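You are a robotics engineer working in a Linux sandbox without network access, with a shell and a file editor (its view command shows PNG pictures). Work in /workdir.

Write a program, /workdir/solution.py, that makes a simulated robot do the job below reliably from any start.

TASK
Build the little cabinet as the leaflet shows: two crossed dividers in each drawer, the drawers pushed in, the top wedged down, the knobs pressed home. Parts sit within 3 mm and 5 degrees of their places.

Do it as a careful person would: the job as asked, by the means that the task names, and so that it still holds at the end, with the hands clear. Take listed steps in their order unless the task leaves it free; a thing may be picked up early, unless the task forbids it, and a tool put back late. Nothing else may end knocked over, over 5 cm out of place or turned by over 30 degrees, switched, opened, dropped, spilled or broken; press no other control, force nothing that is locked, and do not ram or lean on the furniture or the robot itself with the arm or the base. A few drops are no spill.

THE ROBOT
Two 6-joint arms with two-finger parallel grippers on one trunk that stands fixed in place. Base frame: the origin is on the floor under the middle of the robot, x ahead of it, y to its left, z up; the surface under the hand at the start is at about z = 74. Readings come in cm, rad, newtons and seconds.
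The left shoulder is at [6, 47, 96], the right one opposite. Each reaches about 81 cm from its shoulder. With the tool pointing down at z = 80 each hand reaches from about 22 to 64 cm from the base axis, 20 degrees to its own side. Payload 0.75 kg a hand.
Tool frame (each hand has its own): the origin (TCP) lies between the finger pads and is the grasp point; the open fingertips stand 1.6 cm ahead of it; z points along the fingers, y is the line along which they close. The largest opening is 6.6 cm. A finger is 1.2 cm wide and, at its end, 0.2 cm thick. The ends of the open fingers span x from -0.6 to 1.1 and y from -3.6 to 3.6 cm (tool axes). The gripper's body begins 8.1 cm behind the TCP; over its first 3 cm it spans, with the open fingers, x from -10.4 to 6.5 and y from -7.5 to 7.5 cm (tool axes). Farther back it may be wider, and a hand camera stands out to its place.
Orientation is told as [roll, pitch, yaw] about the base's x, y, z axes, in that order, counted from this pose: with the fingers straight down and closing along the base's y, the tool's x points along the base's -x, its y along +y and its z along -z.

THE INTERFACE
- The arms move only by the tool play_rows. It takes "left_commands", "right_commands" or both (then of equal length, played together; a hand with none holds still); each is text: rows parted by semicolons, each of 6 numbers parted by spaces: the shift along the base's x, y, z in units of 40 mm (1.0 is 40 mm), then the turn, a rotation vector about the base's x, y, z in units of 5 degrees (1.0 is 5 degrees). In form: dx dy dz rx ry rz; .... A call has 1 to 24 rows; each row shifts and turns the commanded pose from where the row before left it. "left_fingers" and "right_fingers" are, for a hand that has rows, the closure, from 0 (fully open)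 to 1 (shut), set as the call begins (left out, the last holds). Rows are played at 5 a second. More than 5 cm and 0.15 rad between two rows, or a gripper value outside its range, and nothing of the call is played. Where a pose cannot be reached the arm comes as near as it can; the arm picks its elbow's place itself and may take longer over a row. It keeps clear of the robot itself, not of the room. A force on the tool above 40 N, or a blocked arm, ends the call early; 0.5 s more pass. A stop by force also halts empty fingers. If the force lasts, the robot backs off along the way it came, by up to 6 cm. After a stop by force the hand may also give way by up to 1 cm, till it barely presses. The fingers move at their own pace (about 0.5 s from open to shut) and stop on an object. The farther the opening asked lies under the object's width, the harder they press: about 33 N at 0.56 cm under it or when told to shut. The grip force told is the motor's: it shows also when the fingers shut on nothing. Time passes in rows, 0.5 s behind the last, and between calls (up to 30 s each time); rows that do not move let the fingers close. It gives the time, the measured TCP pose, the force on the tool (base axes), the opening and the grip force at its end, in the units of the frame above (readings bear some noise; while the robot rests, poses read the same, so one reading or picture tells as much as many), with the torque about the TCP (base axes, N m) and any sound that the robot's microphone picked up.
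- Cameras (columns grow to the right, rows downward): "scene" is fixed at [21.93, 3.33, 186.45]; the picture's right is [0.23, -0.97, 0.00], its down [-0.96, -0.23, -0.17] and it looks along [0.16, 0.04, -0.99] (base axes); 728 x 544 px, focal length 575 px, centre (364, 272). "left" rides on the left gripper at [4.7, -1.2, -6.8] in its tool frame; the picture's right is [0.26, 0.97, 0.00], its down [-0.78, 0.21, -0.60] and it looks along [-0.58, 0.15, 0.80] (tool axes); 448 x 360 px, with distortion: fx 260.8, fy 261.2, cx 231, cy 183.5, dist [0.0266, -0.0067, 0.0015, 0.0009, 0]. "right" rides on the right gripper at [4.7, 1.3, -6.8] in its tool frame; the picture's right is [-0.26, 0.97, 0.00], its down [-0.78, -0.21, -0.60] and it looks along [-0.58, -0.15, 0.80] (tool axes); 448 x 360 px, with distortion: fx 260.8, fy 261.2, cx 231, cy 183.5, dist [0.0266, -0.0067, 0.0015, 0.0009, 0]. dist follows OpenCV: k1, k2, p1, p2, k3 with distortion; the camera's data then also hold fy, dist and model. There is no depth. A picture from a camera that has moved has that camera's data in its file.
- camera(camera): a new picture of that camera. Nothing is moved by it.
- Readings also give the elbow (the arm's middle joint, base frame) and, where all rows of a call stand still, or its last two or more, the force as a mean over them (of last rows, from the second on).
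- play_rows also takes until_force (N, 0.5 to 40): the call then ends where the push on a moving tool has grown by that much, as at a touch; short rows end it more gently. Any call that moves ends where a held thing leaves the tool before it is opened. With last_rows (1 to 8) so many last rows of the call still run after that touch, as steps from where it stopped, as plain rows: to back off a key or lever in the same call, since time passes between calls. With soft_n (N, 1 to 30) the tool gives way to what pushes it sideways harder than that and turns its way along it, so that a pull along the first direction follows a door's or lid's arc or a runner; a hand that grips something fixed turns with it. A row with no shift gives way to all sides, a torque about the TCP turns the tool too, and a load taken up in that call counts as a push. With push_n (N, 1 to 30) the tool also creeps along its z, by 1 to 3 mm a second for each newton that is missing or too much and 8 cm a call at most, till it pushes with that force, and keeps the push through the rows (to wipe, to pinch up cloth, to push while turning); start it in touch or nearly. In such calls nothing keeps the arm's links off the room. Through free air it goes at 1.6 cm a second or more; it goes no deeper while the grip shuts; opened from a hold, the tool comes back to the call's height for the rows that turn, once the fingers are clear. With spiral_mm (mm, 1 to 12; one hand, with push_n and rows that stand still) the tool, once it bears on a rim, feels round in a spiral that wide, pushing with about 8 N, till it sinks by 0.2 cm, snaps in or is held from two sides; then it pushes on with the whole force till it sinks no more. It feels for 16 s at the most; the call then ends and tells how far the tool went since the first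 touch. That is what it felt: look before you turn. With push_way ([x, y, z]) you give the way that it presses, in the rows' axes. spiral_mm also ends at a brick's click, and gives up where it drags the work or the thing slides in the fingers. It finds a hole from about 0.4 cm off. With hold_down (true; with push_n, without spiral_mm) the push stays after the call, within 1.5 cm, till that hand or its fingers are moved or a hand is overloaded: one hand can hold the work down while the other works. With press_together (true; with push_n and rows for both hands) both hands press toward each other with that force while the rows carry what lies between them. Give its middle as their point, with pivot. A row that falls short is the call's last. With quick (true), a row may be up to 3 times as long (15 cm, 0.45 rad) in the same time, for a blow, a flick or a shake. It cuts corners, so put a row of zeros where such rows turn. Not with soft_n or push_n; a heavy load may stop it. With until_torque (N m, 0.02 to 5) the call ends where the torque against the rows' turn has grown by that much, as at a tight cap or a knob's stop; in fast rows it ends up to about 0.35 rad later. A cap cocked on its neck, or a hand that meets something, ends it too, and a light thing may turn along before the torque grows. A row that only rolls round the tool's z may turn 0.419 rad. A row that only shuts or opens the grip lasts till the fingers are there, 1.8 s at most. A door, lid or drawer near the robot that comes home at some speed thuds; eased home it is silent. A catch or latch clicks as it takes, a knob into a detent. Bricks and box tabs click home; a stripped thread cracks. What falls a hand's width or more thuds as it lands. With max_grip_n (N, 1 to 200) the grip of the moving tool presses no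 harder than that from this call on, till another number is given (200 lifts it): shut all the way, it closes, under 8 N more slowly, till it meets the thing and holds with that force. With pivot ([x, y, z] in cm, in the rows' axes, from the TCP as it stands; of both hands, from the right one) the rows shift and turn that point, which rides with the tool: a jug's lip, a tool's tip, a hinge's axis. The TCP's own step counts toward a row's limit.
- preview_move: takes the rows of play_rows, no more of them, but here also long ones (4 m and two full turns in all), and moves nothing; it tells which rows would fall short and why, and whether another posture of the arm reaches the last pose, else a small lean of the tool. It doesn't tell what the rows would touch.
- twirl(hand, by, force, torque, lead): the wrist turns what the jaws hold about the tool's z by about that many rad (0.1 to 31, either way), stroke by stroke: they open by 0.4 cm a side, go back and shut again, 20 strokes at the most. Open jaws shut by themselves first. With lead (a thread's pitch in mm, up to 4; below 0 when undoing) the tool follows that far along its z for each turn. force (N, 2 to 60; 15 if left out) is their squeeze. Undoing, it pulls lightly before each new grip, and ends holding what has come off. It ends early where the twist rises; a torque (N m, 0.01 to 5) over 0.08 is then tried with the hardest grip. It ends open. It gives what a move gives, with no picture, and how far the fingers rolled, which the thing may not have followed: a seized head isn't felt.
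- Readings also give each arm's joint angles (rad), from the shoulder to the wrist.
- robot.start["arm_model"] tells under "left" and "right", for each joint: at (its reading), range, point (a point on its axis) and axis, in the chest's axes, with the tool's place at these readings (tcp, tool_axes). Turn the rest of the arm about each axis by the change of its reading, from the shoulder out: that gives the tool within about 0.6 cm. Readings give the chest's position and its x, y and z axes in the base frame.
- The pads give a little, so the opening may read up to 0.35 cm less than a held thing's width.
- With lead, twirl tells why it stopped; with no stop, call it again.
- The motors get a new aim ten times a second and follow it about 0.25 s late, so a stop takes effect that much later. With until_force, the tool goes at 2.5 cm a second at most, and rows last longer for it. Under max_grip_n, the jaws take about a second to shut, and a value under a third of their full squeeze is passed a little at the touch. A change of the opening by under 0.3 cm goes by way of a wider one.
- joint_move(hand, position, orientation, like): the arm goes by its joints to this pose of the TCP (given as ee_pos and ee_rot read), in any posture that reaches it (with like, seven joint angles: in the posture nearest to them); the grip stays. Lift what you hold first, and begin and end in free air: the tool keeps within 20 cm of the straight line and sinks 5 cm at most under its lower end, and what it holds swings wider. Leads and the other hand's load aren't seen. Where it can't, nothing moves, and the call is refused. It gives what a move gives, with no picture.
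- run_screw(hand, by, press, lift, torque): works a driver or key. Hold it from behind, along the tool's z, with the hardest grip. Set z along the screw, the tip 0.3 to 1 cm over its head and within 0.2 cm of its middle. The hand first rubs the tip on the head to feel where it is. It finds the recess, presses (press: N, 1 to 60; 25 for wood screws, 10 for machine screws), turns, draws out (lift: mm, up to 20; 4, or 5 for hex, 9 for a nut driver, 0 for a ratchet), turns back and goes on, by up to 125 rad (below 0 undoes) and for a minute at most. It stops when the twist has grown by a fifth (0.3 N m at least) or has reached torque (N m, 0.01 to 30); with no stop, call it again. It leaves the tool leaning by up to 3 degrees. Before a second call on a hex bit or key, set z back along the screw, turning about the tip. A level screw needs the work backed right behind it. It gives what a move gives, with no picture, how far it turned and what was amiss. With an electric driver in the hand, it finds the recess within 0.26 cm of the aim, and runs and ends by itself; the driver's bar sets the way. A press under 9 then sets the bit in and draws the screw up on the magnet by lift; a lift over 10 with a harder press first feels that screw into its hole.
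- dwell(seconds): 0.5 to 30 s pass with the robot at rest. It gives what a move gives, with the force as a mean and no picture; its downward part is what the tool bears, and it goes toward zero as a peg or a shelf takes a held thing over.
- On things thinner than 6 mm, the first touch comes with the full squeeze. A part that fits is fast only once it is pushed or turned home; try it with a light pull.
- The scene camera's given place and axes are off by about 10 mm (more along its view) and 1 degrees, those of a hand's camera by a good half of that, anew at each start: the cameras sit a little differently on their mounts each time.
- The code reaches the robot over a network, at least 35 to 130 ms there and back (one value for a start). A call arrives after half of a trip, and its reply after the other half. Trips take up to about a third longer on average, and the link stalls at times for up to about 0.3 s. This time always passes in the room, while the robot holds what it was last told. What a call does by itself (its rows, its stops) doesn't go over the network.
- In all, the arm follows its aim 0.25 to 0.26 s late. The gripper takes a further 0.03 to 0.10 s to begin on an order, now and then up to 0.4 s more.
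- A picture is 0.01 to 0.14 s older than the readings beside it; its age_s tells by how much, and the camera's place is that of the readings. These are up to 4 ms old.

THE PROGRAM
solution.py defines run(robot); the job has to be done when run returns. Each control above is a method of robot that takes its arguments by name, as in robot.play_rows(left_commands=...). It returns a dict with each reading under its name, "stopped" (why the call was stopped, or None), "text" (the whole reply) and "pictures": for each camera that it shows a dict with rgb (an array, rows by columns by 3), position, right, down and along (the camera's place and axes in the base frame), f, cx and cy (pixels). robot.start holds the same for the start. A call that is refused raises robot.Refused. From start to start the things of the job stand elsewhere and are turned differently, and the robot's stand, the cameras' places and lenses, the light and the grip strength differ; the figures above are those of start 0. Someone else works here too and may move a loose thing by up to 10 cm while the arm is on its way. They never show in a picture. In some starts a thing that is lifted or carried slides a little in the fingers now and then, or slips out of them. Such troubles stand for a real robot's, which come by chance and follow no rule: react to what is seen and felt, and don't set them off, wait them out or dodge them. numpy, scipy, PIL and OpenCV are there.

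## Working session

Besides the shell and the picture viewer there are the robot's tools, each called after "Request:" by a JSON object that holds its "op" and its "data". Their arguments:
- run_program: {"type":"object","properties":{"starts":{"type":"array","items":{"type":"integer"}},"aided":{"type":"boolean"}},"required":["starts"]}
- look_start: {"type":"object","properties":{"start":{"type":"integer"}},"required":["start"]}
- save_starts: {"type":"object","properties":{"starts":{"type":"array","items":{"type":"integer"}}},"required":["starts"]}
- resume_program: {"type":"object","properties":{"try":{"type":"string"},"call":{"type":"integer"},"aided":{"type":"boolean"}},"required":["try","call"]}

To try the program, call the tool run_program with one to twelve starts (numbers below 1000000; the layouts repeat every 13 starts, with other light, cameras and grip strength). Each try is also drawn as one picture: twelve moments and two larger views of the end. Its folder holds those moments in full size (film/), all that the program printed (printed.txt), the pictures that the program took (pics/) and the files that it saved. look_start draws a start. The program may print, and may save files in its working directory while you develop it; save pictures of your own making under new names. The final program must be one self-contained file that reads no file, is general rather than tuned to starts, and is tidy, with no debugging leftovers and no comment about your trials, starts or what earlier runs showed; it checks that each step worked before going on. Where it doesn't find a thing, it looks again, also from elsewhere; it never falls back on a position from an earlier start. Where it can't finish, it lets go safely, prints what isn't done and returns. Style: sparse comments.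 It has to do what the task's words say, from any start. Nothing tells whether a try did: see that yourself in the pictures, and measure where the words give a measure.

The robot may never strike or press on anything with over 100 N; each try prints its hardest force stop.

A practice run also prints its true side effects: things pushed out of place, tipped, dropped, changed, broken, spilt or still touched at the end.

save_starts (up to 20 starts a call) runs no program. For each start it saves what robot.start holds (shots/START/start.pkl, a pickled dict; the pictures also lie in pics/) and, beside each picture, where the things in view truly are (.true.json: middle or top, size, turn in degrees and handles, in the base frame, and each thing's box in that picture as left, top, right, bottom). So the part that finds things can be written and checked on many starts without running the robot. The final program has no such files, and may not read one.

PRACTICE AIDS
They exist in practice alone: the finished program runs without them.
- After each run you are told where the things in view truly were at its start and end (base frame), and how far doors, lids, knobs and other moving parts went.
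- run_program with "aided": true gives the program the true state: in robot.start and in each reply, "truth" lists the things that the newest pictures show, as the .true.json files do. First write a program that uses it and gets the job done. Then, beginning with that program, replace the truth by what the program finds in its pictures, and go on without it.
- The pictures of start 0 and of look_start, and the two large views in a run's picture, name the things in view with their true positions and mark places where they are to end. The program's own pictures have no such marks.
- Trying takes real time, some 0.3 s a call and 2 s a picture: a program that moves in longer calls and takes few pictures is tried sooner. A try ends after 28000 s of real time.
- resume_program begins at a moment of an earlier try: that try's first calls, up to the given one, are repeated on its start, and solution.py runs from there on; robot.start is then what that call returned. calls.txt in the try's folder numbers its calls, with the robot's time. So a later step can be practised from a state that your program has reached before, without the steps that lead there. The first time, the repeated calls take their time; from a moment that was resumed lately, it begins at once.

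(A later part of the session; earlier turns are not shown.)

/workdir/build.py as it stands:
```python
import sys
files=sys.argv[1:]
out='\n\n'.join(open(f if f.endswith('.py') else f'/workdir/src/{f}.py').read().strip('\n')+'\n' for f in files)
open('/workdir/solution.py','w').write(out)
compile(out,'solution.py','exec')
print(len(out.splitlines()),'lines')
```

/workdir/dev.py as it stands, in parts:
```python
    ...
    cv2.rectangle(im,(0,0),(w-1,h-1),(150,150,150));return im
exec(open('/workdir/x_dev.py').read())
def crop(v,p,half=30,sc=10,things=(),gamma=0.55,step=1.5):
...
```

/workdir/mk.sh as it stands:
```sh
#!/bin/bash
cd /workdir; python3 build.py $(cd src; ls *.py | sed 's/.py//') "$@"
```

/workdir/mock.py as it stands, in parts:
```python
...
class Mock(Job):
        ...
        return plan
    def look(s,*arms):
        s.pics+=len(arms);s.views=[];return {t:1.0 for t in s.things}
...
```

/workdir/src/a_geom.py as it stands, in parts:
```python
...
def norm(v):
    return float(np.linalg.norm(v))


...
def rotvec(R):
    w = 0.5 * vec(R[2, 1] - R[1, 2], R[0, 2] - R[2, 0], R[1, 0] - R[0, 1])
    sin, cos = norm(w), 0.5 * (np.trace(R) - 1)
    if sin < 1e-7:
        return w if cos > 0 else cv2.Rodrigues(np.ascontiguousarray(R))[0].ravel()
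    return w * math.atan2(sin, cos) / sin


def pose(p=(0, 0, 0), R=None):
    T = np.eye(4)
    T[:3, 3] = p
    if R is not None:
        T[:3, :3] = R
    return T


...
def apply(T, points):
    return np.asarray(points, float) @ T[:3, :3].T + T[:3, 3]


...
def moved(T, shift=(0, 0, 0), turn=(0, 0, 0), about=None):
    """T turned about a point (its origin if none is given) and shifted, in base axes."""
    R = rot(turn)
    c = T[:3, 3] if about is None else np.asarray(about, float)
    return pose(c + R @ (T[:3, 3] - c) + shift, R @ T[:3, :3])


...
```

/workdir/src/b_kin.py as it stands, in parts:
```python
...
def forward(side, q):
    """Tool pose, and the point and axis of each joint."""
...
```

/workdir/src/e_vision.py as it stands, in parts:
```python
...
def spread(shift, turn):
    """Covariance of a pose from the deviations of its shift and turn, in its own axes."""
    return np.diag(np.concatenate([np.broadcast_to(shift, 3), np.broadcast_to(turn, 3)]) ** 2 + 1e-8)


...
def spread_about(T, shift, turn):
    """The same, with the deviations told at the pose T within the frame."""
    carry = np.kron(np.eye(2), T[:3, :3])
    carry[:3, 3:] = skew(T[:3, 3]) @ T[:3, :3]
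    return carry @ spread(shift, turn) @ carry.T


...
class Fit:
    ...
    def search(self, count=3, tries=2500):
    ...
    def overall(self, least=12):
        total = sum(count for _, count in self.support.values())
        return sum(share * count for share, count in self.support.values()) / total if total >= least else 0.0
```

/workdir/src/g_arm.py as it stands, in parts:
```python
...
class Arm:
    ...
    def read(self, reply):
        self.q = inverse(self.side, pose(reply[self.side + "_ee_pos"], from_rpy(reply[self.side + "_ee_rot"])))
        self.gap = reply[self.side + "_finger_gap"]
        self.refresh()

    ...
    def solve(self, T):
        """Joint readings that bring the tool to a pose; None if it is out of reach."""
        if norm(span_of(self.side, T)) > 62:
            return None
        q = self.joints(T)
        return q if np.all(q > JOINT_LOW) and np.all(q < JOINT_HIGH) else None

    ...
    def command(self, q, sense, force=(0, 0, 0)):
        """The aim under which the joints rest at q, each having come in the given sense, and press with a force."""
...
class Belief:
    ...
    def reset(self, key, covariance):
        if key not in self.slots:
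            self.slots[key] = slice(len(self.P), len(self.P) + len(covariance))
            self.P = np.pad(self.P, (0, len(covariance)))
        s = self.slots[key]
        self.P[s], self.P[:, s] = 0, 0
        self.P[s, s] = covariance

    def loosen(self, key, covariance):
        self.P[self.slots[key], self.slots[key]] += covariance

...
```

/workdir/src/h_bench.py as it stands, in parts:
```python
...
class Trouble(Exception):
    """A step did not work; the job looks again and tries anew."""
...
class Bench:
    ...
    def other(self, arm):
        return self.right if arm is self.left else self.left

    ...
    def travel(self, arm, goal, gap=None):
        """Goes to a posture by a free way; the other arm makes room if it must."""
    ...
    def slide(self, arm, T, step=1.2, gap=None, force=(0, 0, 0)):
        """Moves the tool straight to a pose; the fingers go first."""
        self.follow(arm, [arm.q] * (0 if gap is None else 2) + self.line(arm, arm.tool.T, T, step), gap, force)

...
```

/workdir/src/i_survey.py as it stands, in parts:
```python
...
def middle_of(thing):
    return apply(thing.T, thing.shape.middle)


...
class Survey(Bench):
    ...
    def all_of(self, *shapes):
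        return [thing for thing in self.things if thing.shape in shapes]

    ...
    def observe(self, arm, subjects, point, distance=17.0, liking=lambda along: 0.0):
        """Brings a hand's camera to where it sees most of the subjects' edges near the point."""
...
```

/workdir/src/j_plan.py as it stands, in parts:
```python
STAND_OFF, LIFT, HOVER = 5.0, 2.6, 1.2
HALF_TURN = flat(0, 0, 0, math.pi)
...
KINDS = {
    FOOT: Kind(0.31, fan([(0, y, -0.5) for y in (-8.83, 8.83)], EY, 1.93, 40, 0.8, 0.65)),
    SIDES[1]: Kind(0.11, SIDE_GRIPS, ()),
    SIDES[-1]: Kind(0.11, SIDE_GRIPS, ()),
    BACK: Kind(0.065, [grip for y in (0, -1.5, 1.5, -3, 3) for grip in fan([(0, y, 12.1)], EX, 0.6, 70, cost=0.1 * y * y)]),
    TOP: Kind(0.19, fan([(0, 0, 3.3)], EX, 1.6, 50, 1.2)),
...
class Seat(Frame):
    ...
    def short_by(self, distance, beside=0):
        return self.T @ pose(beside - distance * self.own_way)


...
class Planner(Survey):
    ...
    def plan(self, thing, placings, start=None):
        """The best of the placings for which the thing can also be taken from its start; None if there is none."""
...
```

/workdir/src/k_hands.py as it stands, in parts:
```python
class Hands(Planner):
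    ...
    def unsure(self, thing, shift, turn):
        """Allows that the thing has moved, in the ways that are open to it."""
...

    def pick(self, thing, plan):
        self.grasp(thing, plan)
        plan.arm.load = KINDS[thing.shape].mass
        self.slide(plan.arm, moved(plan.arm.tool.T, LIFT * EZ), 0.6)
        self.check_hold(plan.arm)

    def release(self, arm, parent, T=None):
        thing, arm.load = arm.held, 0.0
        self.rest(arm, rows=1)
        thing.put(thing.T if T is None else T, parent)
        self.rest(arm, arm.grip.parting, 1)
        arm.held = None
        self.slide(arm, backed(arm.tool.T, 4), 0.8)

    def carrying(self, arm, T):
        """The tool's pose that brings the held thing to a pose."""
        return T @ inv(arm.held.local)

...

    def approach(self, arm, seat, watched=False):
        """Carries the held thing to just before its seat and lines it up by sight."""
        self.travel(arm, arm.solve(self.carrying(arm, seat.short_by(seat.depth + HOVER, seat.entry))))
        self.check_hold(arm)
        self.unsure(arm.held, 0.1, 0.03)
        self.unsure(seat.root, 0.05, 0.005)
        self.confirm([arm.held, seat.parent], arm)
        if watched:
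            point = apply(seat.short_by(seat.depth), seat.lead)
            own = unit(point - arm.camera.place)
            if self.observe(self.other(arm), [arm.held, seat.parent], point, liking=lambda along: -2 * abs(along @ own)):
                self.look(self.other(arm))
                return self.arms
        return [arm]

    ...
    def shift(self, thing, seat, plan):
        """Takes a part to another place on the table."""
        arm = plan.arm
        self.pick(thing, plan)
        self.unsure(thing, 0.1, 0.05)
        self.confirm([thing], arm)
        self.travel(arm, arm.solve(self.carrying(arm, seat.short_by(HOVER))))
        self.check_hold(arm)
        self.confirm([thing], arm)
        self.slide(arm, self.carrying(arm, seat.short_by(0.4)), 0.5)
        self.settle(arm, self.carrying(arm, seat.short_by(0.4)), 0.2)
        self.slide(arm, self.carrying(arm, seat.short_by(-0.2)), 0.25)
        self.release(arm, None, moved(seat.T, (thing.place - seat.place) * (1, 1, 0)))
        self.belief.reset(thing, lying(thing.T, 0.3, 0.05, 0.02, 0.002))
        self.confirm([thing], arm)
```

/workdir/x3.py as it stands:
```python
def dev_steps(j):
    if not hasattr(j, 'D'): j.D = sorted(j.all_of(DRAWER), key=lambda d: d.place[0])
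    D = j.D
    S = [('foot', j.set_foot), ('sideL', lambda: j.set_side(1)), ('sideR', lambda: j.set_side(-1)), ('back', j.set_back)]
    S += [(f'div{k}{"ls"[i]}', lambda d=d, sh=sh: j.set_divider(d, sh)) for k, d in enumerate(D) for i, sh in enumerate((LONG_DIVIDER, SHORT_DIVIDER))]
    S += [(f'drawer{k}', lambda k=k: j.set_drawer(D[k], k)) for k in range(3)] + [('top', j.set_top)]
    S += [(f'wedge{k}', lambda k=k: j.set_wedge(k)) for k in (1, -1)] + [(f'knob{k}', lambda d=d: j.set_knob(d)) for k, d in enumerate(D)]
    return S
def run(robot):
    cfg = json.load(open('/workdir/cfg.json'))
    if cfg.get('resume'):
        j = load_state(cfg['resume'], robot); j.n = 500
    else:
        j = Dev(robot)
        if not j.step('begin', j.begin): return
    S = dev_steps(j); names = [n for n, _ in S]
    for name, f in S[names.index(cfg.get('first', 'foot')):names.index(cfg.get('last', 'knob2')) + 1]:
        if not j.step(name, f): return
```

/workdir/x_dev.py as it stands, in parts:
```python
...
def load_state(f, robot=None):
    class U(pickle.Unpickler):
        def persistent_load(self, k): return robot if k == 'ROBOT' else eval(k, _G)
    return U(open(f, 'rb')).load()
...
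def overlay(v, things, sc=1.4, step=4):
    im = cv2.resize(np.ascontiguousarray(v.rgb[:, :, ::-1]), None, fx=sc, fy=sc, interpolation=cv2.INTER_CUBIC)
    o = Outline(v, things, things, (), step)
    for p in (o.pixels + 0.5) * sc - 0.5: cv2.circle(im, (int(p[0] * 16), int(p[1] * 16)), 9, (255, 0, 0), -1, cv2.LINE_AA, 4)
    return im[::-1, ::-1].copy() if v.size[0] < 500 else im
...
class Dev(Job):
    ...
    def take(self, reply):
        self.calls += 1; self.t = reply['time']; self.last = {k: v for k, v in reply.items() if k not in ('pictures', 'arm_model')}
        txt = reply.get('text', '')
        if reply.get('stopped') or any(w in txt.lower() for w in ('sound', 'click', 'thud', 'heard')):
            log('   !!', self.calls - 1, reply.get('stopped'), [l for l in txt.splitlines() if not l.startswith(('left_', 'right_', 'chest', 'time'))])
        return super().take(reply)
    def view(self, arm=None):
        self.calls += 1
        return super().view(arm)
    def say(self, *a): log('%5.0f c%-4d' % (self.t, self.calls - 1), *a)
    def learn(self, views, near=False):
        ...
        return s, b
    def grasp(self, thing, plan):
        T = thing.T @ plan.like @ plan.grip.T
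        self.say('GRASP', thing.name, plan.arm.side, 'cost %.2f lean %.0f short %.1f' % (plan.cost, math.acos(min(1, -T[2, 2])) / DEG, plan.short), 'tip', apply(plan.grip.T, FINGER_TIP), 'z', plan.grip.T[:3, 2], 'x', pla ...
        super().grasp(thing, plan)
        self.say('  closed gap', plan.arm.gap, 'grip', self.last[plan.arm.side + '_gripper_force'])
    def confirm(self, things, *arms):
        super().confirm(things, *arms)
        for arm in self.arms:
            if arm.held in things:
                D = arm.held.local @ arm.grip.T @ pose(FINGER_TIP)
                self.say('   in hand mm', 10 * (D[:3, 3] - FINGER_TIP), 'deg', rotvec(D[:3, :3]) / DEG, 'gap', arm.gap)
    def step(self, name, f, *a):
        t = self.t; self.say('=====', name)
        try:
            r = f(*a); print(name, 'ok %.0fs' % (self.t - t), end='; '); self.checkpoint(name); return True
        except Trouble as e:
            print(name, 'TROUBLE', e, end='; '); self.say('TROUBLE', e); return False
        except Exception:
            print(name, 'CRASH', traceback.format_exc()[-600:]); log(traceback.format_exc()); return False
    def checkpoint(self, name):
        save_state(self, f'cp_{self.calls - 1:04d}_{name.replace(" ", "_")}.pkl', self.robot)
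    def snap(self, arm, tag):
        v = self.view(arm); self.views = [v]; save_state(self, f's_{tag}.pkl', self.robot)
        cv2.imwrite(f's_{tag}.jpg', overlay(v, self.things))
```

View /workdir/v/a.png

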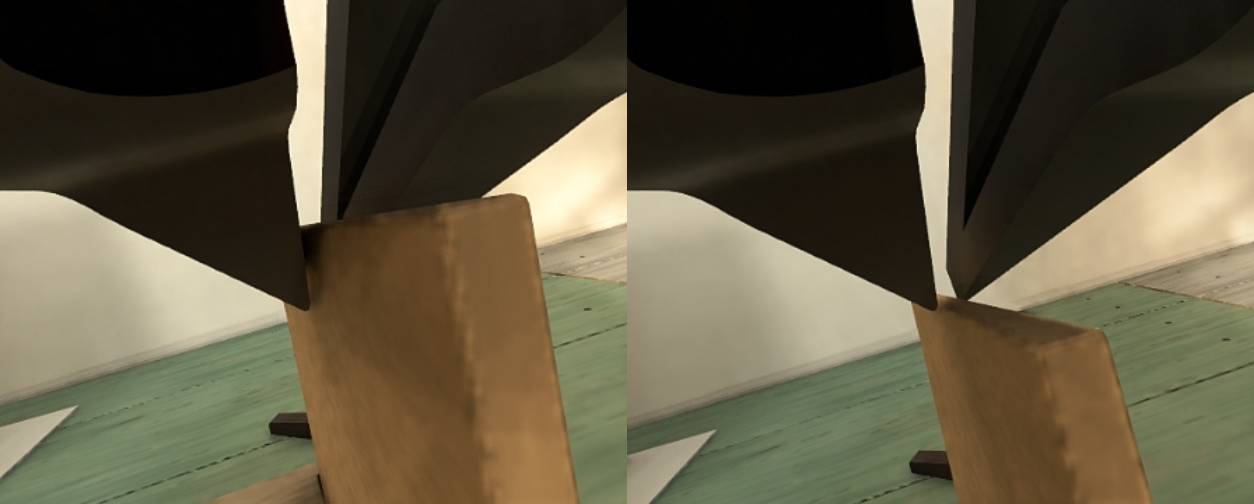

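```bash
cd /workdir && python3 - <<'EOF'
s=open('src/k_hands.py').read()
a=s.index("    def confirm("); b=s.index("    def grasp(")
s=s[:a]+'''    def confirm(self, things, *arms):
        """Looks, and widens the search till those of the things that should be in view are found."""
        matches = self.look(*arms)
        for widening in ((0.4, 0.08), (1.2, 0.25), None):
            lost = [thing for thing in things if matches.get(thing, 1) < 0.5]
            if not lost:
                return
            if widening is None:
                raise Trouble(f"the {lost[0].name} is not where it was")
            for thing in lost:
                self.unsure(thing, *widening)
            matches = self.learn(self.views)

    def check_hold(self, arm):
        if not -0.45 < arm.gap - arm.grip.width < 0.3:
            raise Trouble(f"the {arm.held.name} is not held")

    def find_in_hand(self, arm):
        """Looks at the held thing, which may have slid in the fingers; tells how far it is from the planned grip."""
        self.check_hold(arm)
        thing, start, results = arm.held, arm.held.local, []
        self.views = [self.view(arm)]
        down = arm.tool.T[2, :3] * (-1, 0, -1)
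        for drop, turn in itertools.product((0, 0.6, 1.2, 1.8), (0, -0.17, 0.17)):
            thing.local = moved(start, drop * down, turn * EY, FINGER_TIP)
            prior = spread_about(inv(thing.local) @ pose(FINGER_TIP), (0.25, 0.04, 0.25), (0.015, 0.06, 0.015))
            fit = Fit(self.views, [thing], self.things, [thing], prior, 4).search(1, 500)
            results.append((fit.score * (0.85 if drop or turn else 1), fit.overall(), thing.local, prior))
        _, match, local, prior = max(results, key=lambda result: result[0])
        thing.local = local if match > 0.5 else start
        if match <= 0.5:
            raise Trouble(f"the {thing.name} is not to be seen in the hand")
        self.belief.loosen(thing, prior / 4)
        self.learn(self.views)
        off = thing.local @ arm.grip.T
        return norm(apply(off, FINGER_TIP) - FINGER_TIP) + 3 * norm(rotvec(off[:3, :3]))

'''+s[b:]
a=s.index("    def pick("); b=s.index("    def release(")
s=s[:a]+'''    def pick(self, thing, plan):
        """Takes the thing and lifts it clear; if it slides in the fingers, sets it down and takes it anew."""
        arm, parent = plan.arm, thing.parent
        for tries_left in (2, 1, 0):
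            self.grasp(thing, plan)
            start, arm.load = thing.T, KINDS[thing.shape].mass
            self.slide(arm, moved(arm.tool.T, LIFT * EZ), 0.6)
            if self.find_in_hand(arm) < 0.6 or not tries_left:
                return
            self.slide(arm, moved(self.carrying(arm, start), 0.1 * EZ), 0.4)
            self.release(arm, parent, start @ inv(plan.like))
            self.belief.reset(thing, spread((0.2, 0.2, 0.05), (0.02, 0.02, 0.05)))

'''+s[b:]
a=s.index("    def approach("); b=s.index("        if watched:")
s=s[:a]+'''    def approach(self, arm, seat, watched=False):
        """Carries the held thing to just before its seat and lines it up by sight."""
        self.travel(arm, arm.solve(self.carrying(arm, seat.short_by(seat.depth + HOVER, seat.entry))))
        self.unsure(seat.root, 0.05, 0.005)
        self.find_in_hand(arm)
        self.slide(arm, self.carrying(arm, seat.short_by(seat.depth + 1, seat.entry)), 0.6)
        self.confirm([arm.held, seat.parent], arm)
'''+s[b:]
s=s.replace("""                self.look(self.other(arm))
                return self.arms""","""                self.confirm([arm.held, seat.parent], self.other(arm))
                return self.arms""")
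s=s.replace("""        self.unsure(thing, 0.1, 0.05)
        self.confirm([thing], arm)
        self.travel(arm, arm.solve(self.carrying(arm, seat.short_by(HOVER))))
        self.check_hold(arm)
        self.confirm([thing], arm)
""","""        self.travel(arm, arm.solve(self.carrying(arm, seat.short_by(HOVER))))
        self.find_in_hand(arm)
""")
open('src/k_hands.py','w').write(s)
s=open('src/j_plan.py').read()
s=s.replace("STAND_OFF, LIFT, HOVER = 5.0, 2.6, 1.2","STAND_OFF, LIFT, HOVER = 5.0, 2.6, 2.5")
open('src/j_plan.py','w').write(s)
s=open('x_dev.py').read()
a=s.index("    def confirm("); b=s.index("    def step(")
s=s[:a]+'''    def find_in_hand(self, arm):
        r = super().find_in_hand(arm)
        D = arm.held.local @ arm.grip.T @ pose(FINGER_TIP)
        self.say('   in hand%s mm' % (' SLID' if r > 0.35 else ''), 10 * (D[:3, 3] - FINGER_TIP), 'deg', rotvec(D[:3, :3]) / DEG, 'gap', arm.gap, arm.held.name)
        return r
'''+s[b:]
open('x_dev.py','w').write(s)
s=open('mock.py').read()
s=s.replace("    def look(s,*arms):","    def find_in_hand(s,arm): return 0\n    def look(s,*arms):")
open('mock.py','w').write(s)
EOF
cat > t17.py <<'EOF'
exec(open('/workdir/dev.py').read())
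j=load_state('runs/012_start4/k026.pkl')
v=j.views[0];j.view=lambda arm:v;j.learn=lambda views:Job.learn(j,views);j.say=print
t=time.time();print(j.find_in_hand(j.right),time.time()-t,middle_of(j.the(BACK)))
cv2.imwrite('v/a.png',overlay(v,j.things))
EOF
python3 t17.py; grep -n "Trouble\|TROUBLE\|site" /tmp/mock_all.txt | wc -l
```

```text
   in hand SLID mm [11.18 -1.27 16.35] deg [ 0.39  7.51 -0.65] gap 0.49 back
2.379593071631442 1.0297901630401611 [46.97  6.99 94.89]
12
```

```bash
cd /workdir && echo '{"last":"top"}' > cfg.json; ./mk.sh x_dev.py x3.py
```

```text
2044 lines
```

Request:
{"op": "run_program", "data": {"starts": [2,4,8]}}

```text
start 2: the program ran to its end; ended at 335 s after 181 calls; force stops 0; side effects: cb long1 is still touched; picture: runs/015_start2/film.png
truly, at the start (base frame, cm): cabinet foot middle [45.1, 6.9, 75.1], turned -82.0 degrees; cabinet side middle [51.3, -7.9, 83.7], turned -90.0 degrees; cabinet side middle [51.3, -14.1, 83.7], turned -90.0 degrees; cabinet back middle [51.3, -19.7, 81.0], turned 0.0 degrees; cabinet top middle [34.2, -15.9, 76.0], turned -87.0 degrees; tusk wedge middle [62.3, -24.1, 74.6], turned 17.0 degrees; tusk wedge middle [62.6, 10.8, 74.6], turned -61.0 degrees; drawer box middle [31.8, 26.3, 75.8], turned -81.0 degrees; long divider middle [30.6, 44.0, 76.1], turned -90.0 degrees; short divider middle [35.0, 44.0, 76.1], turned -90.0 degrees; drawer box middle [44.8, 25.9, 75.8], turned -86.0 degrees; long divider middle [39.6, 44.0, 76.1], turned -90.0 degrees; short divider middle [44.0, 44.0, 76.1], turned -90.0 degrees; drawer box middle [60.5, 27.6, 75.8], turned -91.0 degrees; long divider middle [48.6, 44.0, 76.1], turned -90.0 degrees; drawer knob middle [51.2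, -41.8, 75.5], turned -105.0 degrees
truly, at the end (base frame, cm): cabinet foot middle [42.3, 5.9, 75.1], turned -90.0 degrees; cabinet side middle [42.3, 12.7, 83.7], turned -90.0 degrees; cabinet side middle [42.2, -1.0, 83.7], turned -90.0 degrees; cabinet back middle [46.9, 5.9, 82.6], turned 90.0 degrees; cabinet top middle [34.2, -15.9, 76.0], turned -87.0 degrees; tusk wedge middle [62.3, -24.1, 74.6], turned 17.0 degrees; tusk wedge middle [62.6, 10.8, 74.6], turned -61.0 degrees; drawer box middle [31.7, 26.5, 75.8], turned -81.0 degrees; long divider middle [32.1, 26.5, 75.9], turned 100.0 degrees; short divider middle [32.0, 26.5, 75.9], turned 10.0 degrees; drawer box middle [49.4, 26.3, 75.8], turned -86.0 degrees; long divider middle [49.8, 26.3, 77.4], turned 95.0 degrees; short divider middle [44.0, 44.0, 76.1], turned -90.0 degrees; drawer box middle [60.5, 27.6, 75.8], turned -91.0 degrees; long divider middle [48.6, 44.0, 76.1], turned -90.0 degrees; drawer knob middle [51.2, -41.8, 75.5], turned -105.0 degrees
begin ok 69s; foot ok 23s; sideL ok 37s; sideR ok 45s; back ok 51s; div0l ok 37s; div0s ok 33s; div1l TROUBLE the long divider sticks;

start 4: the program ran to its end; ended at 78 s after 34 calls; force stops 0; side effects: none; picture: runs/015_start4/film.png
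truly, at the start (base frame, cm): cabinet foot middle [42.3, 7.9, 75.1], turned 63.0 degrees; cabinet side middle [51.3, -7.9, 83.7], turned -90.0 degrees; cabinet side middle [51.3, -14.1, 83.7], turned -90.0 degrees; cabinet back middle [51.3, -19.7, 81.0], turned 0.0 degrees; cabinet top middle [34.1, -15.0, 76.0], turned -90.0 degrees; tusk wedge middle [65.7, -19.2, 74.6], turned -130.0 degrees; tusk wedge middle [56.9, 3.7, 74.6], turned 7.0 degrees; drawer box middle [31.7, 29.1, 75.8], turned -96.0 degrees; long divider middle [30.6, 44.0, 76.1], turned -90.0 degrees; short divider middle [35.0, 44.0, 76.1], turned -90.0 degrees; drawer box middle [45.0, 27.7, 75.8], turned -89.0 degrees; long divider middle [39.6, 44.0, 76.1], turned -90.0 degrees; short divider middle [44.0, 44.0, 76.1], turned -90.0 degrees; drawer box middle [58.2, 27.5, 75.8], turned -90.0 degrees; long divider middle [48.6, 44.0, 76.1], turned -90.0 degrees; short divider middle [53.0, 44.0, 76.1], turned -90.0 degrees
truly, at the end (base frame, cm): cabinet foot middle [42.2, 8.1, 75.1], turned 62.0 degrees; cabinet side middle [51.3, -7.9, 83.7], turned -90.0 degrees; cabinet side middle [51.3, -14.1, 83.7], turned -90.0 degrees; cabinet back middle [51.3, -19.7, 81.0], turned 0.0 degrees; cabinet top middle [34.1, -15.0, 76.0], turned -90.0 degrees; tusk wedge middle [65.7, -19.2, 74.6], turned -130.0 degrees; tusk wedge middle [56.9, 3.7, 74.6], turned 7.0 degrees; drawer box middle [31.7, 29.1, 75.8], turned -96.0 degrees; long divider middle [30.6, 44.0, 76.1], turned -90.0 degrees; short divider middle [35.0, 44.0, 76.1], turned -90.0 degrees; drawer box middle [45.0, 27.7, 75.8], turned -89.0 degrees; long divider middle [39.6, 44.0, 76.1], turned -90.0 degrees; short divider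 middle [44.0, 44.0, 76.1], turned -90.0 degrees; drawer box middle [58.2, 27.5, 75.8], turned -90.0 degrees; long divider middle [48.6, 44.0, 76.1], turned -90.0 degrees; short divider middle [53.0, 44.0, 76.1], turned -90.0 degrees
begin ok 64s; foot TROUBLE the foot is not held;

start 8: the program ran to its end; ended at 241 s after 139 calls; force stops 0; side effects: cb back is still touched; cb left does not stay where it was left; cb foot does not stay where it was left; cb back does not stay where it was left; picture: runs/015_start8/film.png
truly, at the start (base frame, cm): cabinet foot middle [49.1, 0.2, 75.1], turned 176.0 degrees; cabinet side middle [46.3, -12.9, 83.7], turned -90.0 degrees; cabinet side middle [46.3, -19.1, 83.7], turned -90.0 degrees; cabinet back middle [46.3, -24.7, 81.0], turned 0.0 degrees; cabinet top middle [30.5, -20.1, 76.0], turned -91.0 degrees; tusk wedge middle [40.0, -44.0, 74.6], turned 98.0 degrees; tusk wedge middle [24.2, -45.2, 74.6], turned -65.0 degrees; drawer box middle [26.9, 21.7, 75.8], turned -100.0 degrees; long divider middle [25.6, 39.0, 76.1], turned -90.0 degrees; short divider middle [30.0, 39.0, 76.1], turned -90.0 degrees; drawer box middle [41.1, 22.3, 75.8], turned -98.0 degrees; long divider middle [34.6, 39.0, 76.1], turned -90.0 degrees; short divider middle [39.0, 39.0, 76.1], turned -90.0 degrees; drawer box middle [54.2, 17.5, 75.8], turned -96.0 degrees; long divider middle [43.6, 39.0, 76.1], turned -90.0 degrees; short divider middle [48.0, 39.0, 76.1], turned -90.0 degrees
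truly, at the end (base frame, cm): cabinet foot middle [43.9, -0.5, 75.7], turned 89.0 degrees; cabinet side middle [44.0, 6.3, 84.9], turned -91.0 degrees; cabinet side middle [43.7, -9.2, 84.0], turned -91.0 degrees; cabinet back middle [48.0, -3.2, 89.3], turned 91.0 degrees; cabinet top middle [30.5, -20.1, 76.0], turned -91.0 degrees; tusk wedge middle [24.2, -45.2, 74.6], turned -65.0 degrees; drawer box middle [26.9, 21.7, 75.8], turned -100.0 degrees; long divider middle [25.6, 39.0, 76.1], turned -90.0 degrees; short divider middle [30.0, 39.0, 76.1], turned -90.0 degrees; drawer box middle [41.1, 22.3, 75.8], turned -98.0 degrees; long divider middle [34.6, 39.0, 76.1], turned -90.0 degrees; short divider middle [39.0, 39.0, 76.1], turned -90.0 degrees; drawer box middle [54.2, 17.5, 75.8], turned -96.0 degrees; long divider middle [43.6, 39.0, 76.1], turned -90.0 degrees; short divider middle [48.0, 39.0, 76.1], turned -90.0 degrees; drawer knob middle [23.7, -3.0, 75.5], turned 1.0 degrees
begin ok 64s; foot ok 28s; sideL ok 45s; sideR ok 41s; back TROUBLE the back sticks;
```

```bash
cd /workdir; sed -n '/===== back/,/===== div0l/p;/===== div1l/,$p' runs/015_start2/log.txt | cut -c1-200; echo; sed -n '/===== foot/,$p' runs/015_start4/log.txt | cut -c1-200; echo; sed -n '/===== back/,$p' runs/015_start8/log.txt | cut -c1-200
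```

```text
  174 c90   ===== back
  174 c90   GRASP back right cost 2.30 lean 50 short 2.1 tip [ 0.    0.77 11.46] z [ 0.    0.77 -0.64] x [ 0.   -0.64 -0.77]
  184 c93    look 29R 0.1s back 0.73(0.4)
  190 c98     closed gap 0.49 grip 30.6
  191 c100   look 30R 0.1s back 0.64(0.3)
  191 c100     in hand mm [-0.99 -0.29  0.52] deg [-0.15 -0.02  0.23] gap 0.49 back
  203 c103   look 31R 0.3s back 0.68(0.5) divider_ 0.77(0.0) long_div 0.78(0.0) short_di 0.85(0.0) long_div 0.86(0.0) short_di 0.96(0.0) long_div 0.93(0.0)
  203 c103     in hand mm [-0.66 -0.52  0.54] deg [-0.29  0.03  0.02] gap 0.49 back
  205 c105   look 32R 0.1s drawer 0.21(0.0) left_sid 0.78(0.1) back 0.64(0.1) divider_ 0.71(0.0) long_div 0.87(0.0) short_di 0.86(0.0) long_div 0.87(0.0) short_di 0.96(0.0) long_div 0.91(0.0)
  212 c108   look 33L 0.1s drawer 0.76(0.1) foot 0.78(0.3) panel_ra 0.71(0.1) left_sid 0.77(0.3) right_si 0.77(0.3) back 0.96(1.2)
  216 c112     lag 12.73 (depth 13.00) beside mm [-0.32  1.16  0.  ] turn deg [0.2  0.   0.19] F [4.6 3.2 0.8] gap 0.49
  216 c112     lag 12.73 (depth 13.00) beside mm [-0.32  1.16  0.  ] turn deg [0.2  0.   0.19] F [4.6 3.2 0.8] gap 0.49
  222 c113     lag 2.19 (depth 13.00) beside mm [-0.05  2.28  0.  ] turn deg [ 0.21  0.06 -0.04] F [ 0.2  0.  -0.2] gap 0.49
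  225 c117   look 34R 0.2s drawer 0.76(0.1) left_sid 0.69(0.1) right_si 0.61(0.1) back 0.57(0.9) divider_ 0.47(0.0) short_di 0.97(0.0)
  225 c117  ===== div0l
  296 c162  ===== div1l
  296 c162  GRASP long divider left cost 0.77 lean 0 short 0.0 tip [0.  1.5 1.4] z [ 0.  0. -1.] x [ 0. -1.  0.]
  302 c164   look 45L 0.1s drawer 0.13(0.0) foot 0.76(0.0) divider_ 0.96(0.0) long_div 0.90(0.1) short_di 0.92(0.1) long_div 0.90(0.1) short_di 0.84(0.0)
  305 c166    closed gap 0.49 grip 31.0
  307 c168   look 46L 0.2s drawer 0.28(0.0) drawer 0.26(0.0) divider_ 0.64(0.0) long_div 0.69(0.1) short_di 0.87(0.1) long_div 0.91(0.1)
  307 c168     in hand mm [-2.04  0.03 -0.29] deg [-0.1  -0.72  0.13] gap 0.49 long divider
  316 c171   look 47L 0.3s drawer 0.68(0.1) drawer 0.15(0.0) drawer 0.67(0.1) divider_ 0.57(0.1) long_div 0.74(0.4) short_di 0.82(0.8) long_div 0.71(0.4)
  316 c171     in hand mm [-2.01  0.21  0.25] deg [-0.06 -0.97  0.32] gap 0.49 long divider
  319 c173   look 48L 0.1s drawer 0.62(0.0) drawer 0.13(0.0) drawer 0.50(0.0) divider_ 0.63(0.0) long_div 0.59(0.0) short_di 0.94(0.2) long_div 0.69(0.2)
  319 c173   look 49L 0.5s drawer 0.64(0.0) drawer 0.23(0.0) drawer 0.50(0.0) divider_ 0.63(0.0) long_div 0.59(0.0) short_di 0.96(0.1) long_div 0.70(0.2)
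  319 c173   look 50L 0.4s drawer 0.64(0.0) drawer 0.74(43.8) drawer 0.61(0.1) divider_ 0.63(0.1) long_div 0.58(0.0) short_di 0.96(0.1) long_div 0.71(0.3)
  323 c175     lag 2.75 (depth 3.05) beside mm [ 1.24 -0.35  0.  ] turn deg [-0.01 -0.19 -0.11] F [-0.4 -0.1  3.9] gap 0.49
  323 c175     lag 2.75 (depth 3.05) beside mm [ 1.24 -0.35  0.  ] turn deg [-0.01 -0.19 -0.11] F [-0.4 -0.1  3.9] gap 0.49
  325 c176     lag 0.80 (depth 3.05) beside mm [ 2.51 -1.57  0.  ] turn deg [-0.06 -0.31 -0.1 ] F [-5.6  1.9 13.9] gap 0.49
  327 c177     lag 0.84 (depth 3.05) beside mm [ 4.02 -2.55  0.  ] turn deg [-0.44 -0.19 -0.62] F [ 1.9 -0.1  6.2] gap 0.49
  329 c178     lag 0.81 (depth 3.05) beside mm [ 3.35 -2.27  0.  ] turn deg [ 0.05 -0.19 -0.22] F [-3.1  2.1  7.5] gap 0.49
  331 c179     lag 0.78 (depth 3.05) beside mm [ 2.66 -2.32  0.  ] turn deg [-0.46 -0.38  0.13] F [-3.2  1.4  9.6] gap 0.49
  333 c180     lag 0.72 (depth 3.05) beside mm [ 2.29 -2.42  0.  ] turn deg [-0.9  -1.03  0.05] F [-4.2  1.6 13.3] gap 0.49
  335 c181     lag 0.64 (depth 3.05) beside mm [ 2.22 -1.92  0.  ] turn deg [0.81 0.28 0.51] F [-7.2  4.6 14.2] gap 0.49
  335 c181  TROUBLE the long divider sticks

   64 c28   ===== foot
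   64 c28   GRASP foot left cost 1.22 lean 0 short 0.0 tip [ 0.    8.83 -1.3 ] z [ 0.  0. -1.] x [-1.  0.  0.]
   72 c30    look 13L 0.1s drawer 0.69(0.4) drawer 0.44(0.4) foot 0.78(0.6)
   76 c33     closed gap 1.95 grip 33.1
   78 c34   TROUBLE the foot is not held

  177 c99   ===== back
  177 c99   GRASP back right cost 1.89 lean 50 short 2.1 tip [ 0.    0.77 11.46] z [ 0.    0.77 -0.64] x [ 0.   -0.64 -0.77]
  187 c102   look 30R 0.1s back 0.80(0.6)
  192 c106    closed gap 0.53 grip 33.2
  193 c108   look 31R 0.1s back 0.62(0.7)
  193 c108     in hand SLID mm [-1.71 -0.67  3.06] deg [-0.63 -0.18  0.11] gap 0.53 back
  206 c112   look 32R 0.3s back 0.61(0.4) divider_ 0.89(0.0) long_div 0.77(0.1) short_di 0.97(0.0) long_div 0.77(0.0) short_di 0.90(0.0) long_div 0.95(0.0) short_di 0.99(0.0)
  206 c112     in hand SLID mm [-1.64 -0.76  3.39] deg [-0.39 -0.06 -0.05] gap 0.53 back
  208 c114   look 33R 0.0s drawer 0.93(0.1) left_sid 0.87(0.2) back 0.60(0.3) divider_ 0.84(0.1) long_div 0.88(0.1) short_di 0.97(0.1) long_div 0.82(0.1) short_di 0.83(0.1) long_div 0.92(0.1) short_di
  213 c116   look 34L 0.1s drawer 0.84(0.1) foot 0.76(0.3) left_sid 0.80(0.4) right_si 0.79(0.2) back 0.54(0.1)
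  217 c120     lag 12.78 (depth 13.00) beside mm [0.78 2.07 0.  ] turn deg [ 0.62 -0.35  0.02] F [3.1 1.9 3.6] gap 0.53
  218 c123   look 35LR 0.8s drawer 0.85(0.0) drawer 0.88(0.0) foot 0.82(0.3) left_sid 0.82(0.2) right_si 0.74(0.4) back 0.51(6.1) divider_ 0.87(0.1) long_div 0.82(0.0) short_di 0.89(0.0) long_div 0.76
  221 c126     lag 13.10 (depth 13.00) beside mm [1.65 1.94 0.  ] turn deg [ 0.77 -0.63  0.2 ] F [0.5 0.3 4.1] gap 0.53
  225 c130     lag 13.11 (depth 13.00) beside mm [0.89 3.68 0.  ] turn deg [ 0.98 -0.53  0.05] F [0.9 1.3 3.9] gap 0.53
  227 c133     lag 12.70 (depth 13.00) beside mm [2.12 2.13 0.  ] turn deg [ 0.74 -0.54 -0.26] F [2.8 1.6 4.7] gap 0.53
  227 c133     lag 12.70 (depth 13.00) beside mm [2.12 2.13 0.  ] turn deg [ 0.74 -0.54 -0.26] F [2.8 1.6 4.7] gap 0.53
  232 c134     lag 5.73 (depth 13.00) beside mm [-2.64 32.64  0.  ] turn deg [ 3.99 -2.55  1.13] F [ 4.4 11.2 13.4] gap 0.5
  234 c135     lag 6.13 (depth 13.00) beside mm [-2.38 19.74  0.  ] turn deg [ 3.29 -2.21  1.41] F [3.9 8.1 6. ] gap 0.5
  236 c136     lag 5.07 (depth 13.00) beside mm [-1.1  11.49  0.  ] turn deg [ 1.75 -1.69 -0.11] F [2.4 4.5 5.3] gap 0.51
  238 c137     lag 4.01 (depth 13.00) beside mm [-2.45 12.94  0.  ] turn deg [-0.27 -0.94  1.09] F [-2.5  1.4  2.5] gap 0.49
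  240 c138     lag 4.08 (depth 13.00) beside mm [-0.09 15.84  0.  ] turn deg [ 2.27 -2.77  1.08] F [4.  7.  8.4] gap 0.49
  241 c139     lag 3.79 (depth 13.00) beside mm [-4.07 16.92  0.  ] turn deg [ 1.2  -0.77  1.65] F [-3.8  2.1 10.3] gap 0.49
  241 c139  TROUBLE the back sticks
```

```bash
cd /workdir && python3 - <<'EOF'
import cv2,numpy as np
a=cv2.imread('runs/015_start2/film.png');print(a.shape)
ims=[cv2.imread('runs/015_start2/o050a.jpg'),cv2.resize(a[600:,640:][:, 70:570][::-1,::-1],(627,504))]+[cv2.imread('runs/015_start8/'+f) for f in ('o034a.jpg','o035a.jpg','o033a.jpg','o035b.jpg')]
cv2.imwrite('v/a.png',np.vstack([np.hstack(ims[i:i+2]) for i in (0,2,4)]))
EOF
```

```text
(1000, 1280, 3)
```

View /workdir/v/a.png

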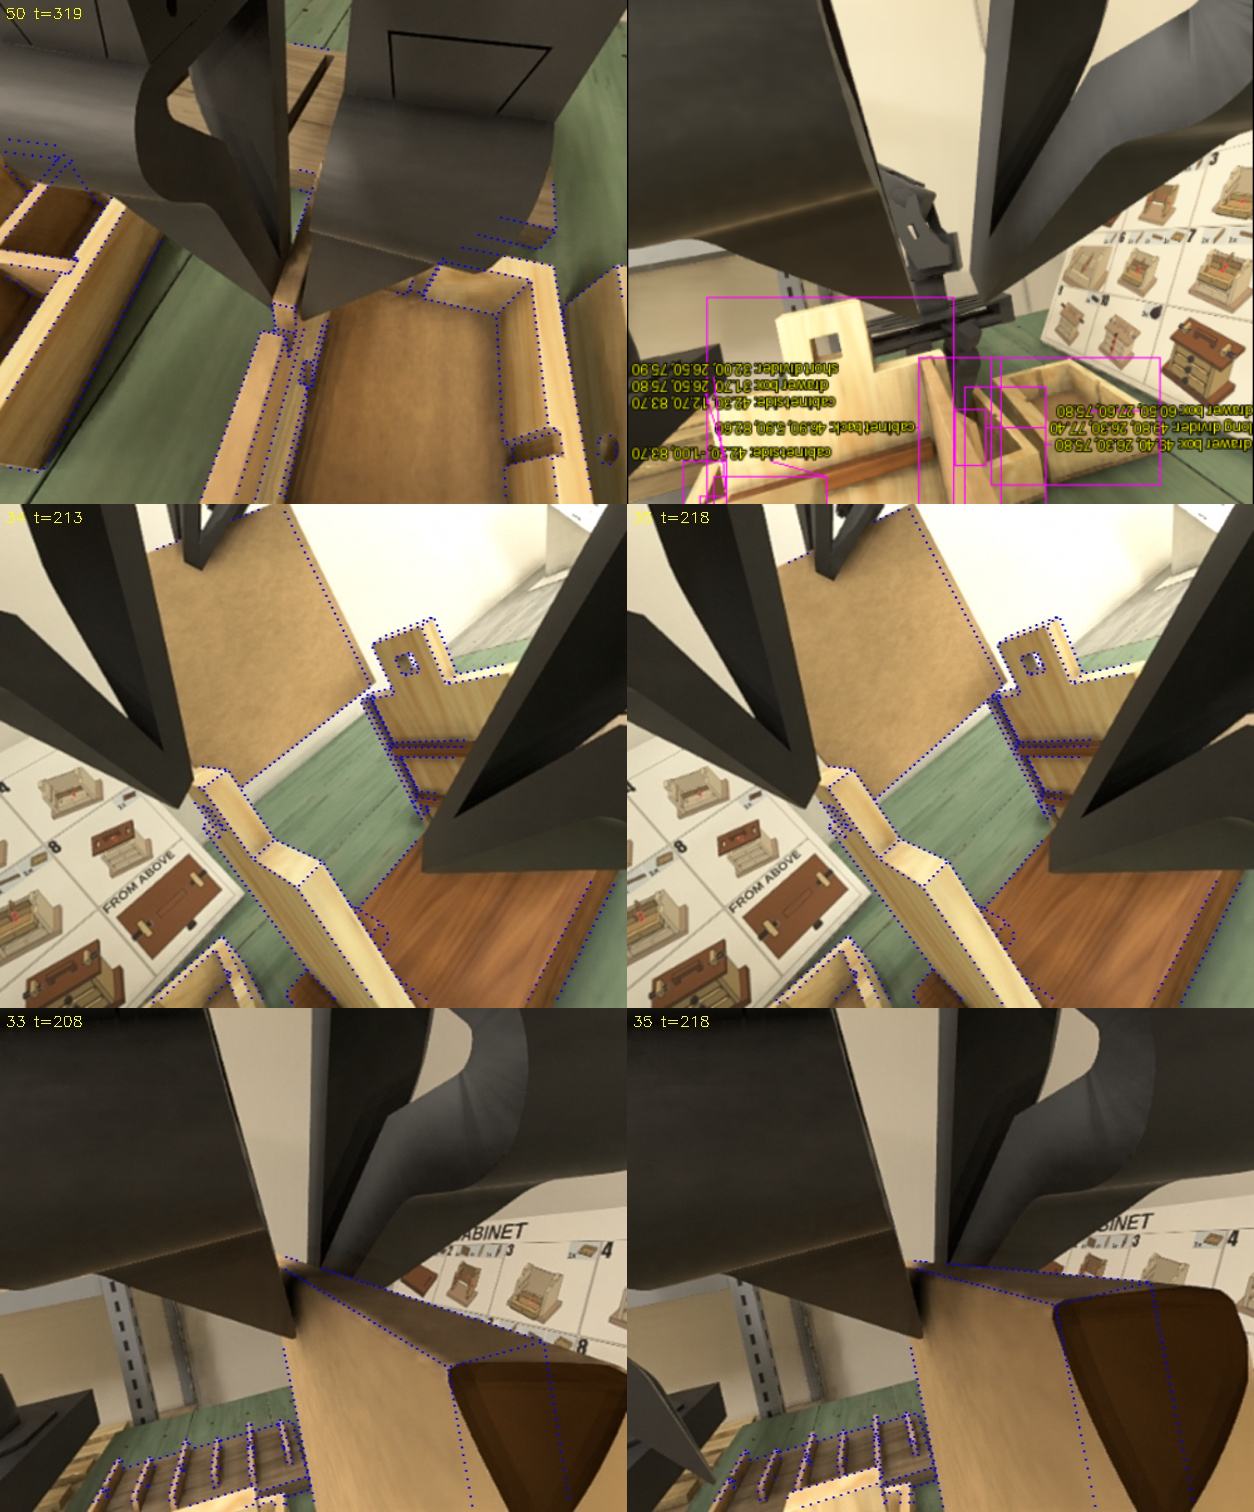

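```bash
cd /workdir && cat > x4.py <<'EOF'
def run(robot):
    cfg = json.load(open('/workdir/cfg.json'))
    j = load_state(cfg['resume'], robot); j.n = 500
    if cfg.get('learn'): Job.learn(j, j.views)
    j.take(robot.start)
    for a in j.arms: a.aim = forward(a.side, a.command(a.q, 0))[0]
    exec(cfg['code'], dict(globals(), j=j, robot=robot))
EOF
cat > cfg.json <<'EOF'
{"resume":"/workdir/runs/015_start2/k050.pkl","learn":1,"code":"j.snap(j.left,'a')\nh=j.left.held\nprint(middle_of(h),[middle_of(d) for d in j.all_of(DRAWER)])\nj.observe(j.right,[h],middle_of(h),14)\nj.snap(j.right,'b')\nprint([t for t in robot.camera(camera='left')['truth'] if abs(t['centre'][0]-49.5)<1.5 and t['centre'][1]<30])"}
EOF
./mk.sh x_dev.py x4.py
```

```text
2033 lines
```

Request:
{"op": "resume_program", "data": {"try": "015_start2", "call": 176, "aided": true}}

```text
start 2: the program ran to its end; ended at 326 s after 3 calls; force stops 0; side effects: cb long1 is still touched; picture: runs/016_start2/film.png
truly, at the start (base frame, cm): cabinet foot middle [45.1, 6.9, 75.1], turned -82.0 degrees; cabinet side middle [51.3, -7.9, 83.7], turned -90.0 degrees; cabinet side middle [51.3, -14.1, 83.7], turned -90.0 degrees; cabinet back middle [51.3, -19.7, 81.0], turned 0.0 degrees; cabinet top middle [34.2, -15.9, 76.0], turned -87.0 degrees; tusk wedge middle [62.3, -24.1, 74.6], turned 17.0 degrees; tusk wedge middle [62.6, 10.8, 74.6], turned -61.0 degrees; drawer box middle [31.8, 26.3, 75.8], turned -81.0 degrees; long divider middle [30.6, 44.0, 76.1], turned -90.0 degrees; short divider middle [35.0, 44.0, 76.1], turned -90.0 degrees; drawer box middle [44.8, 25.9, 75.8], turned -86.0 degrees; long divider middle [39.6, 44.0, 76.1], turned -90.0 degrees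; short divider middle [44.0, 44.0, 76.1], turned -90.0 degrees; drawer box middle [60.5, 27.6, 75.8], turned -91.0 degrees; long divider middle [48.6, 44.0, 76.1], turned -90.0 degrees; drawer knob middle [51.2, -41.8, 75.5], turned -105.0 degrees
truly, at the end (base frame, cm): cabinet foot middle [42.3, 5.9, 75.1], turned -90.0 degrees; cabinet side middle [42.3, 12.7, 83.7], turned -90.0 degrees; cabinet side middle [42.2, -1.0, 83.7], turned -90.0 degrees; cabinet back middle [46.9, 5.9, 82.6], turned 90.0 degrees; cabinet top middle [34.2, -15.9, 76.0], turned -87.0 degrees; tusk wedge middle [62.3, -24.1, 74.6], turned 17.0 degrees; tusk wedge middle [62.6, 10.8, 74.6], turned -61.0 degrees; drawer box middle [31.7, 26.5, 75.8], turned -81.0 degrees; long divider middle [32.1, 26.5, 75.9], turned 100.0 degrees; short divider middle [32.0, 26.5, 75.9], turned 10.0 degrees; drawer box middle [49.3, 26.3, 75.8], turned -86.0 degrees; long divider middle [49.8, 26.3, 77.5], turned 94.0 degrees; short divider middle [44.0, 44.0, 76.1], turned -90.0 degrees; drawer box middle [60.5, 27.6, 75.8], turned -91.0 degrees; long divider middle [48.6, 44.0, 76.1], turned -90.0 degrees; drawer knob middle [51.2, -41.8, 75.5], turned -105.0 degrees
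[49.47 26.47 76.84] [array([31.41, 26.42, 75.81]), array([48.81, 26.57, 75.8 ]), array([60.18, 27.78, 75.8 ])]
[{'name': 'drawer box', 'centre': [49.3, 26.3, 75.8], 'size': [13.0, 3.6, 9.7], 'yaw': -86.0, 'tilt': 90, 'foot_top_z': [74.0, 77.6]}, {'name': 'long divider', 'centre': [49.8, 26.3, 77.5], 'size': [11.7, 0.6, 3.0], 'yaw': 94.0, 'tilt': 17, 'foot_top_z': [74.4, 80.6]}]
```

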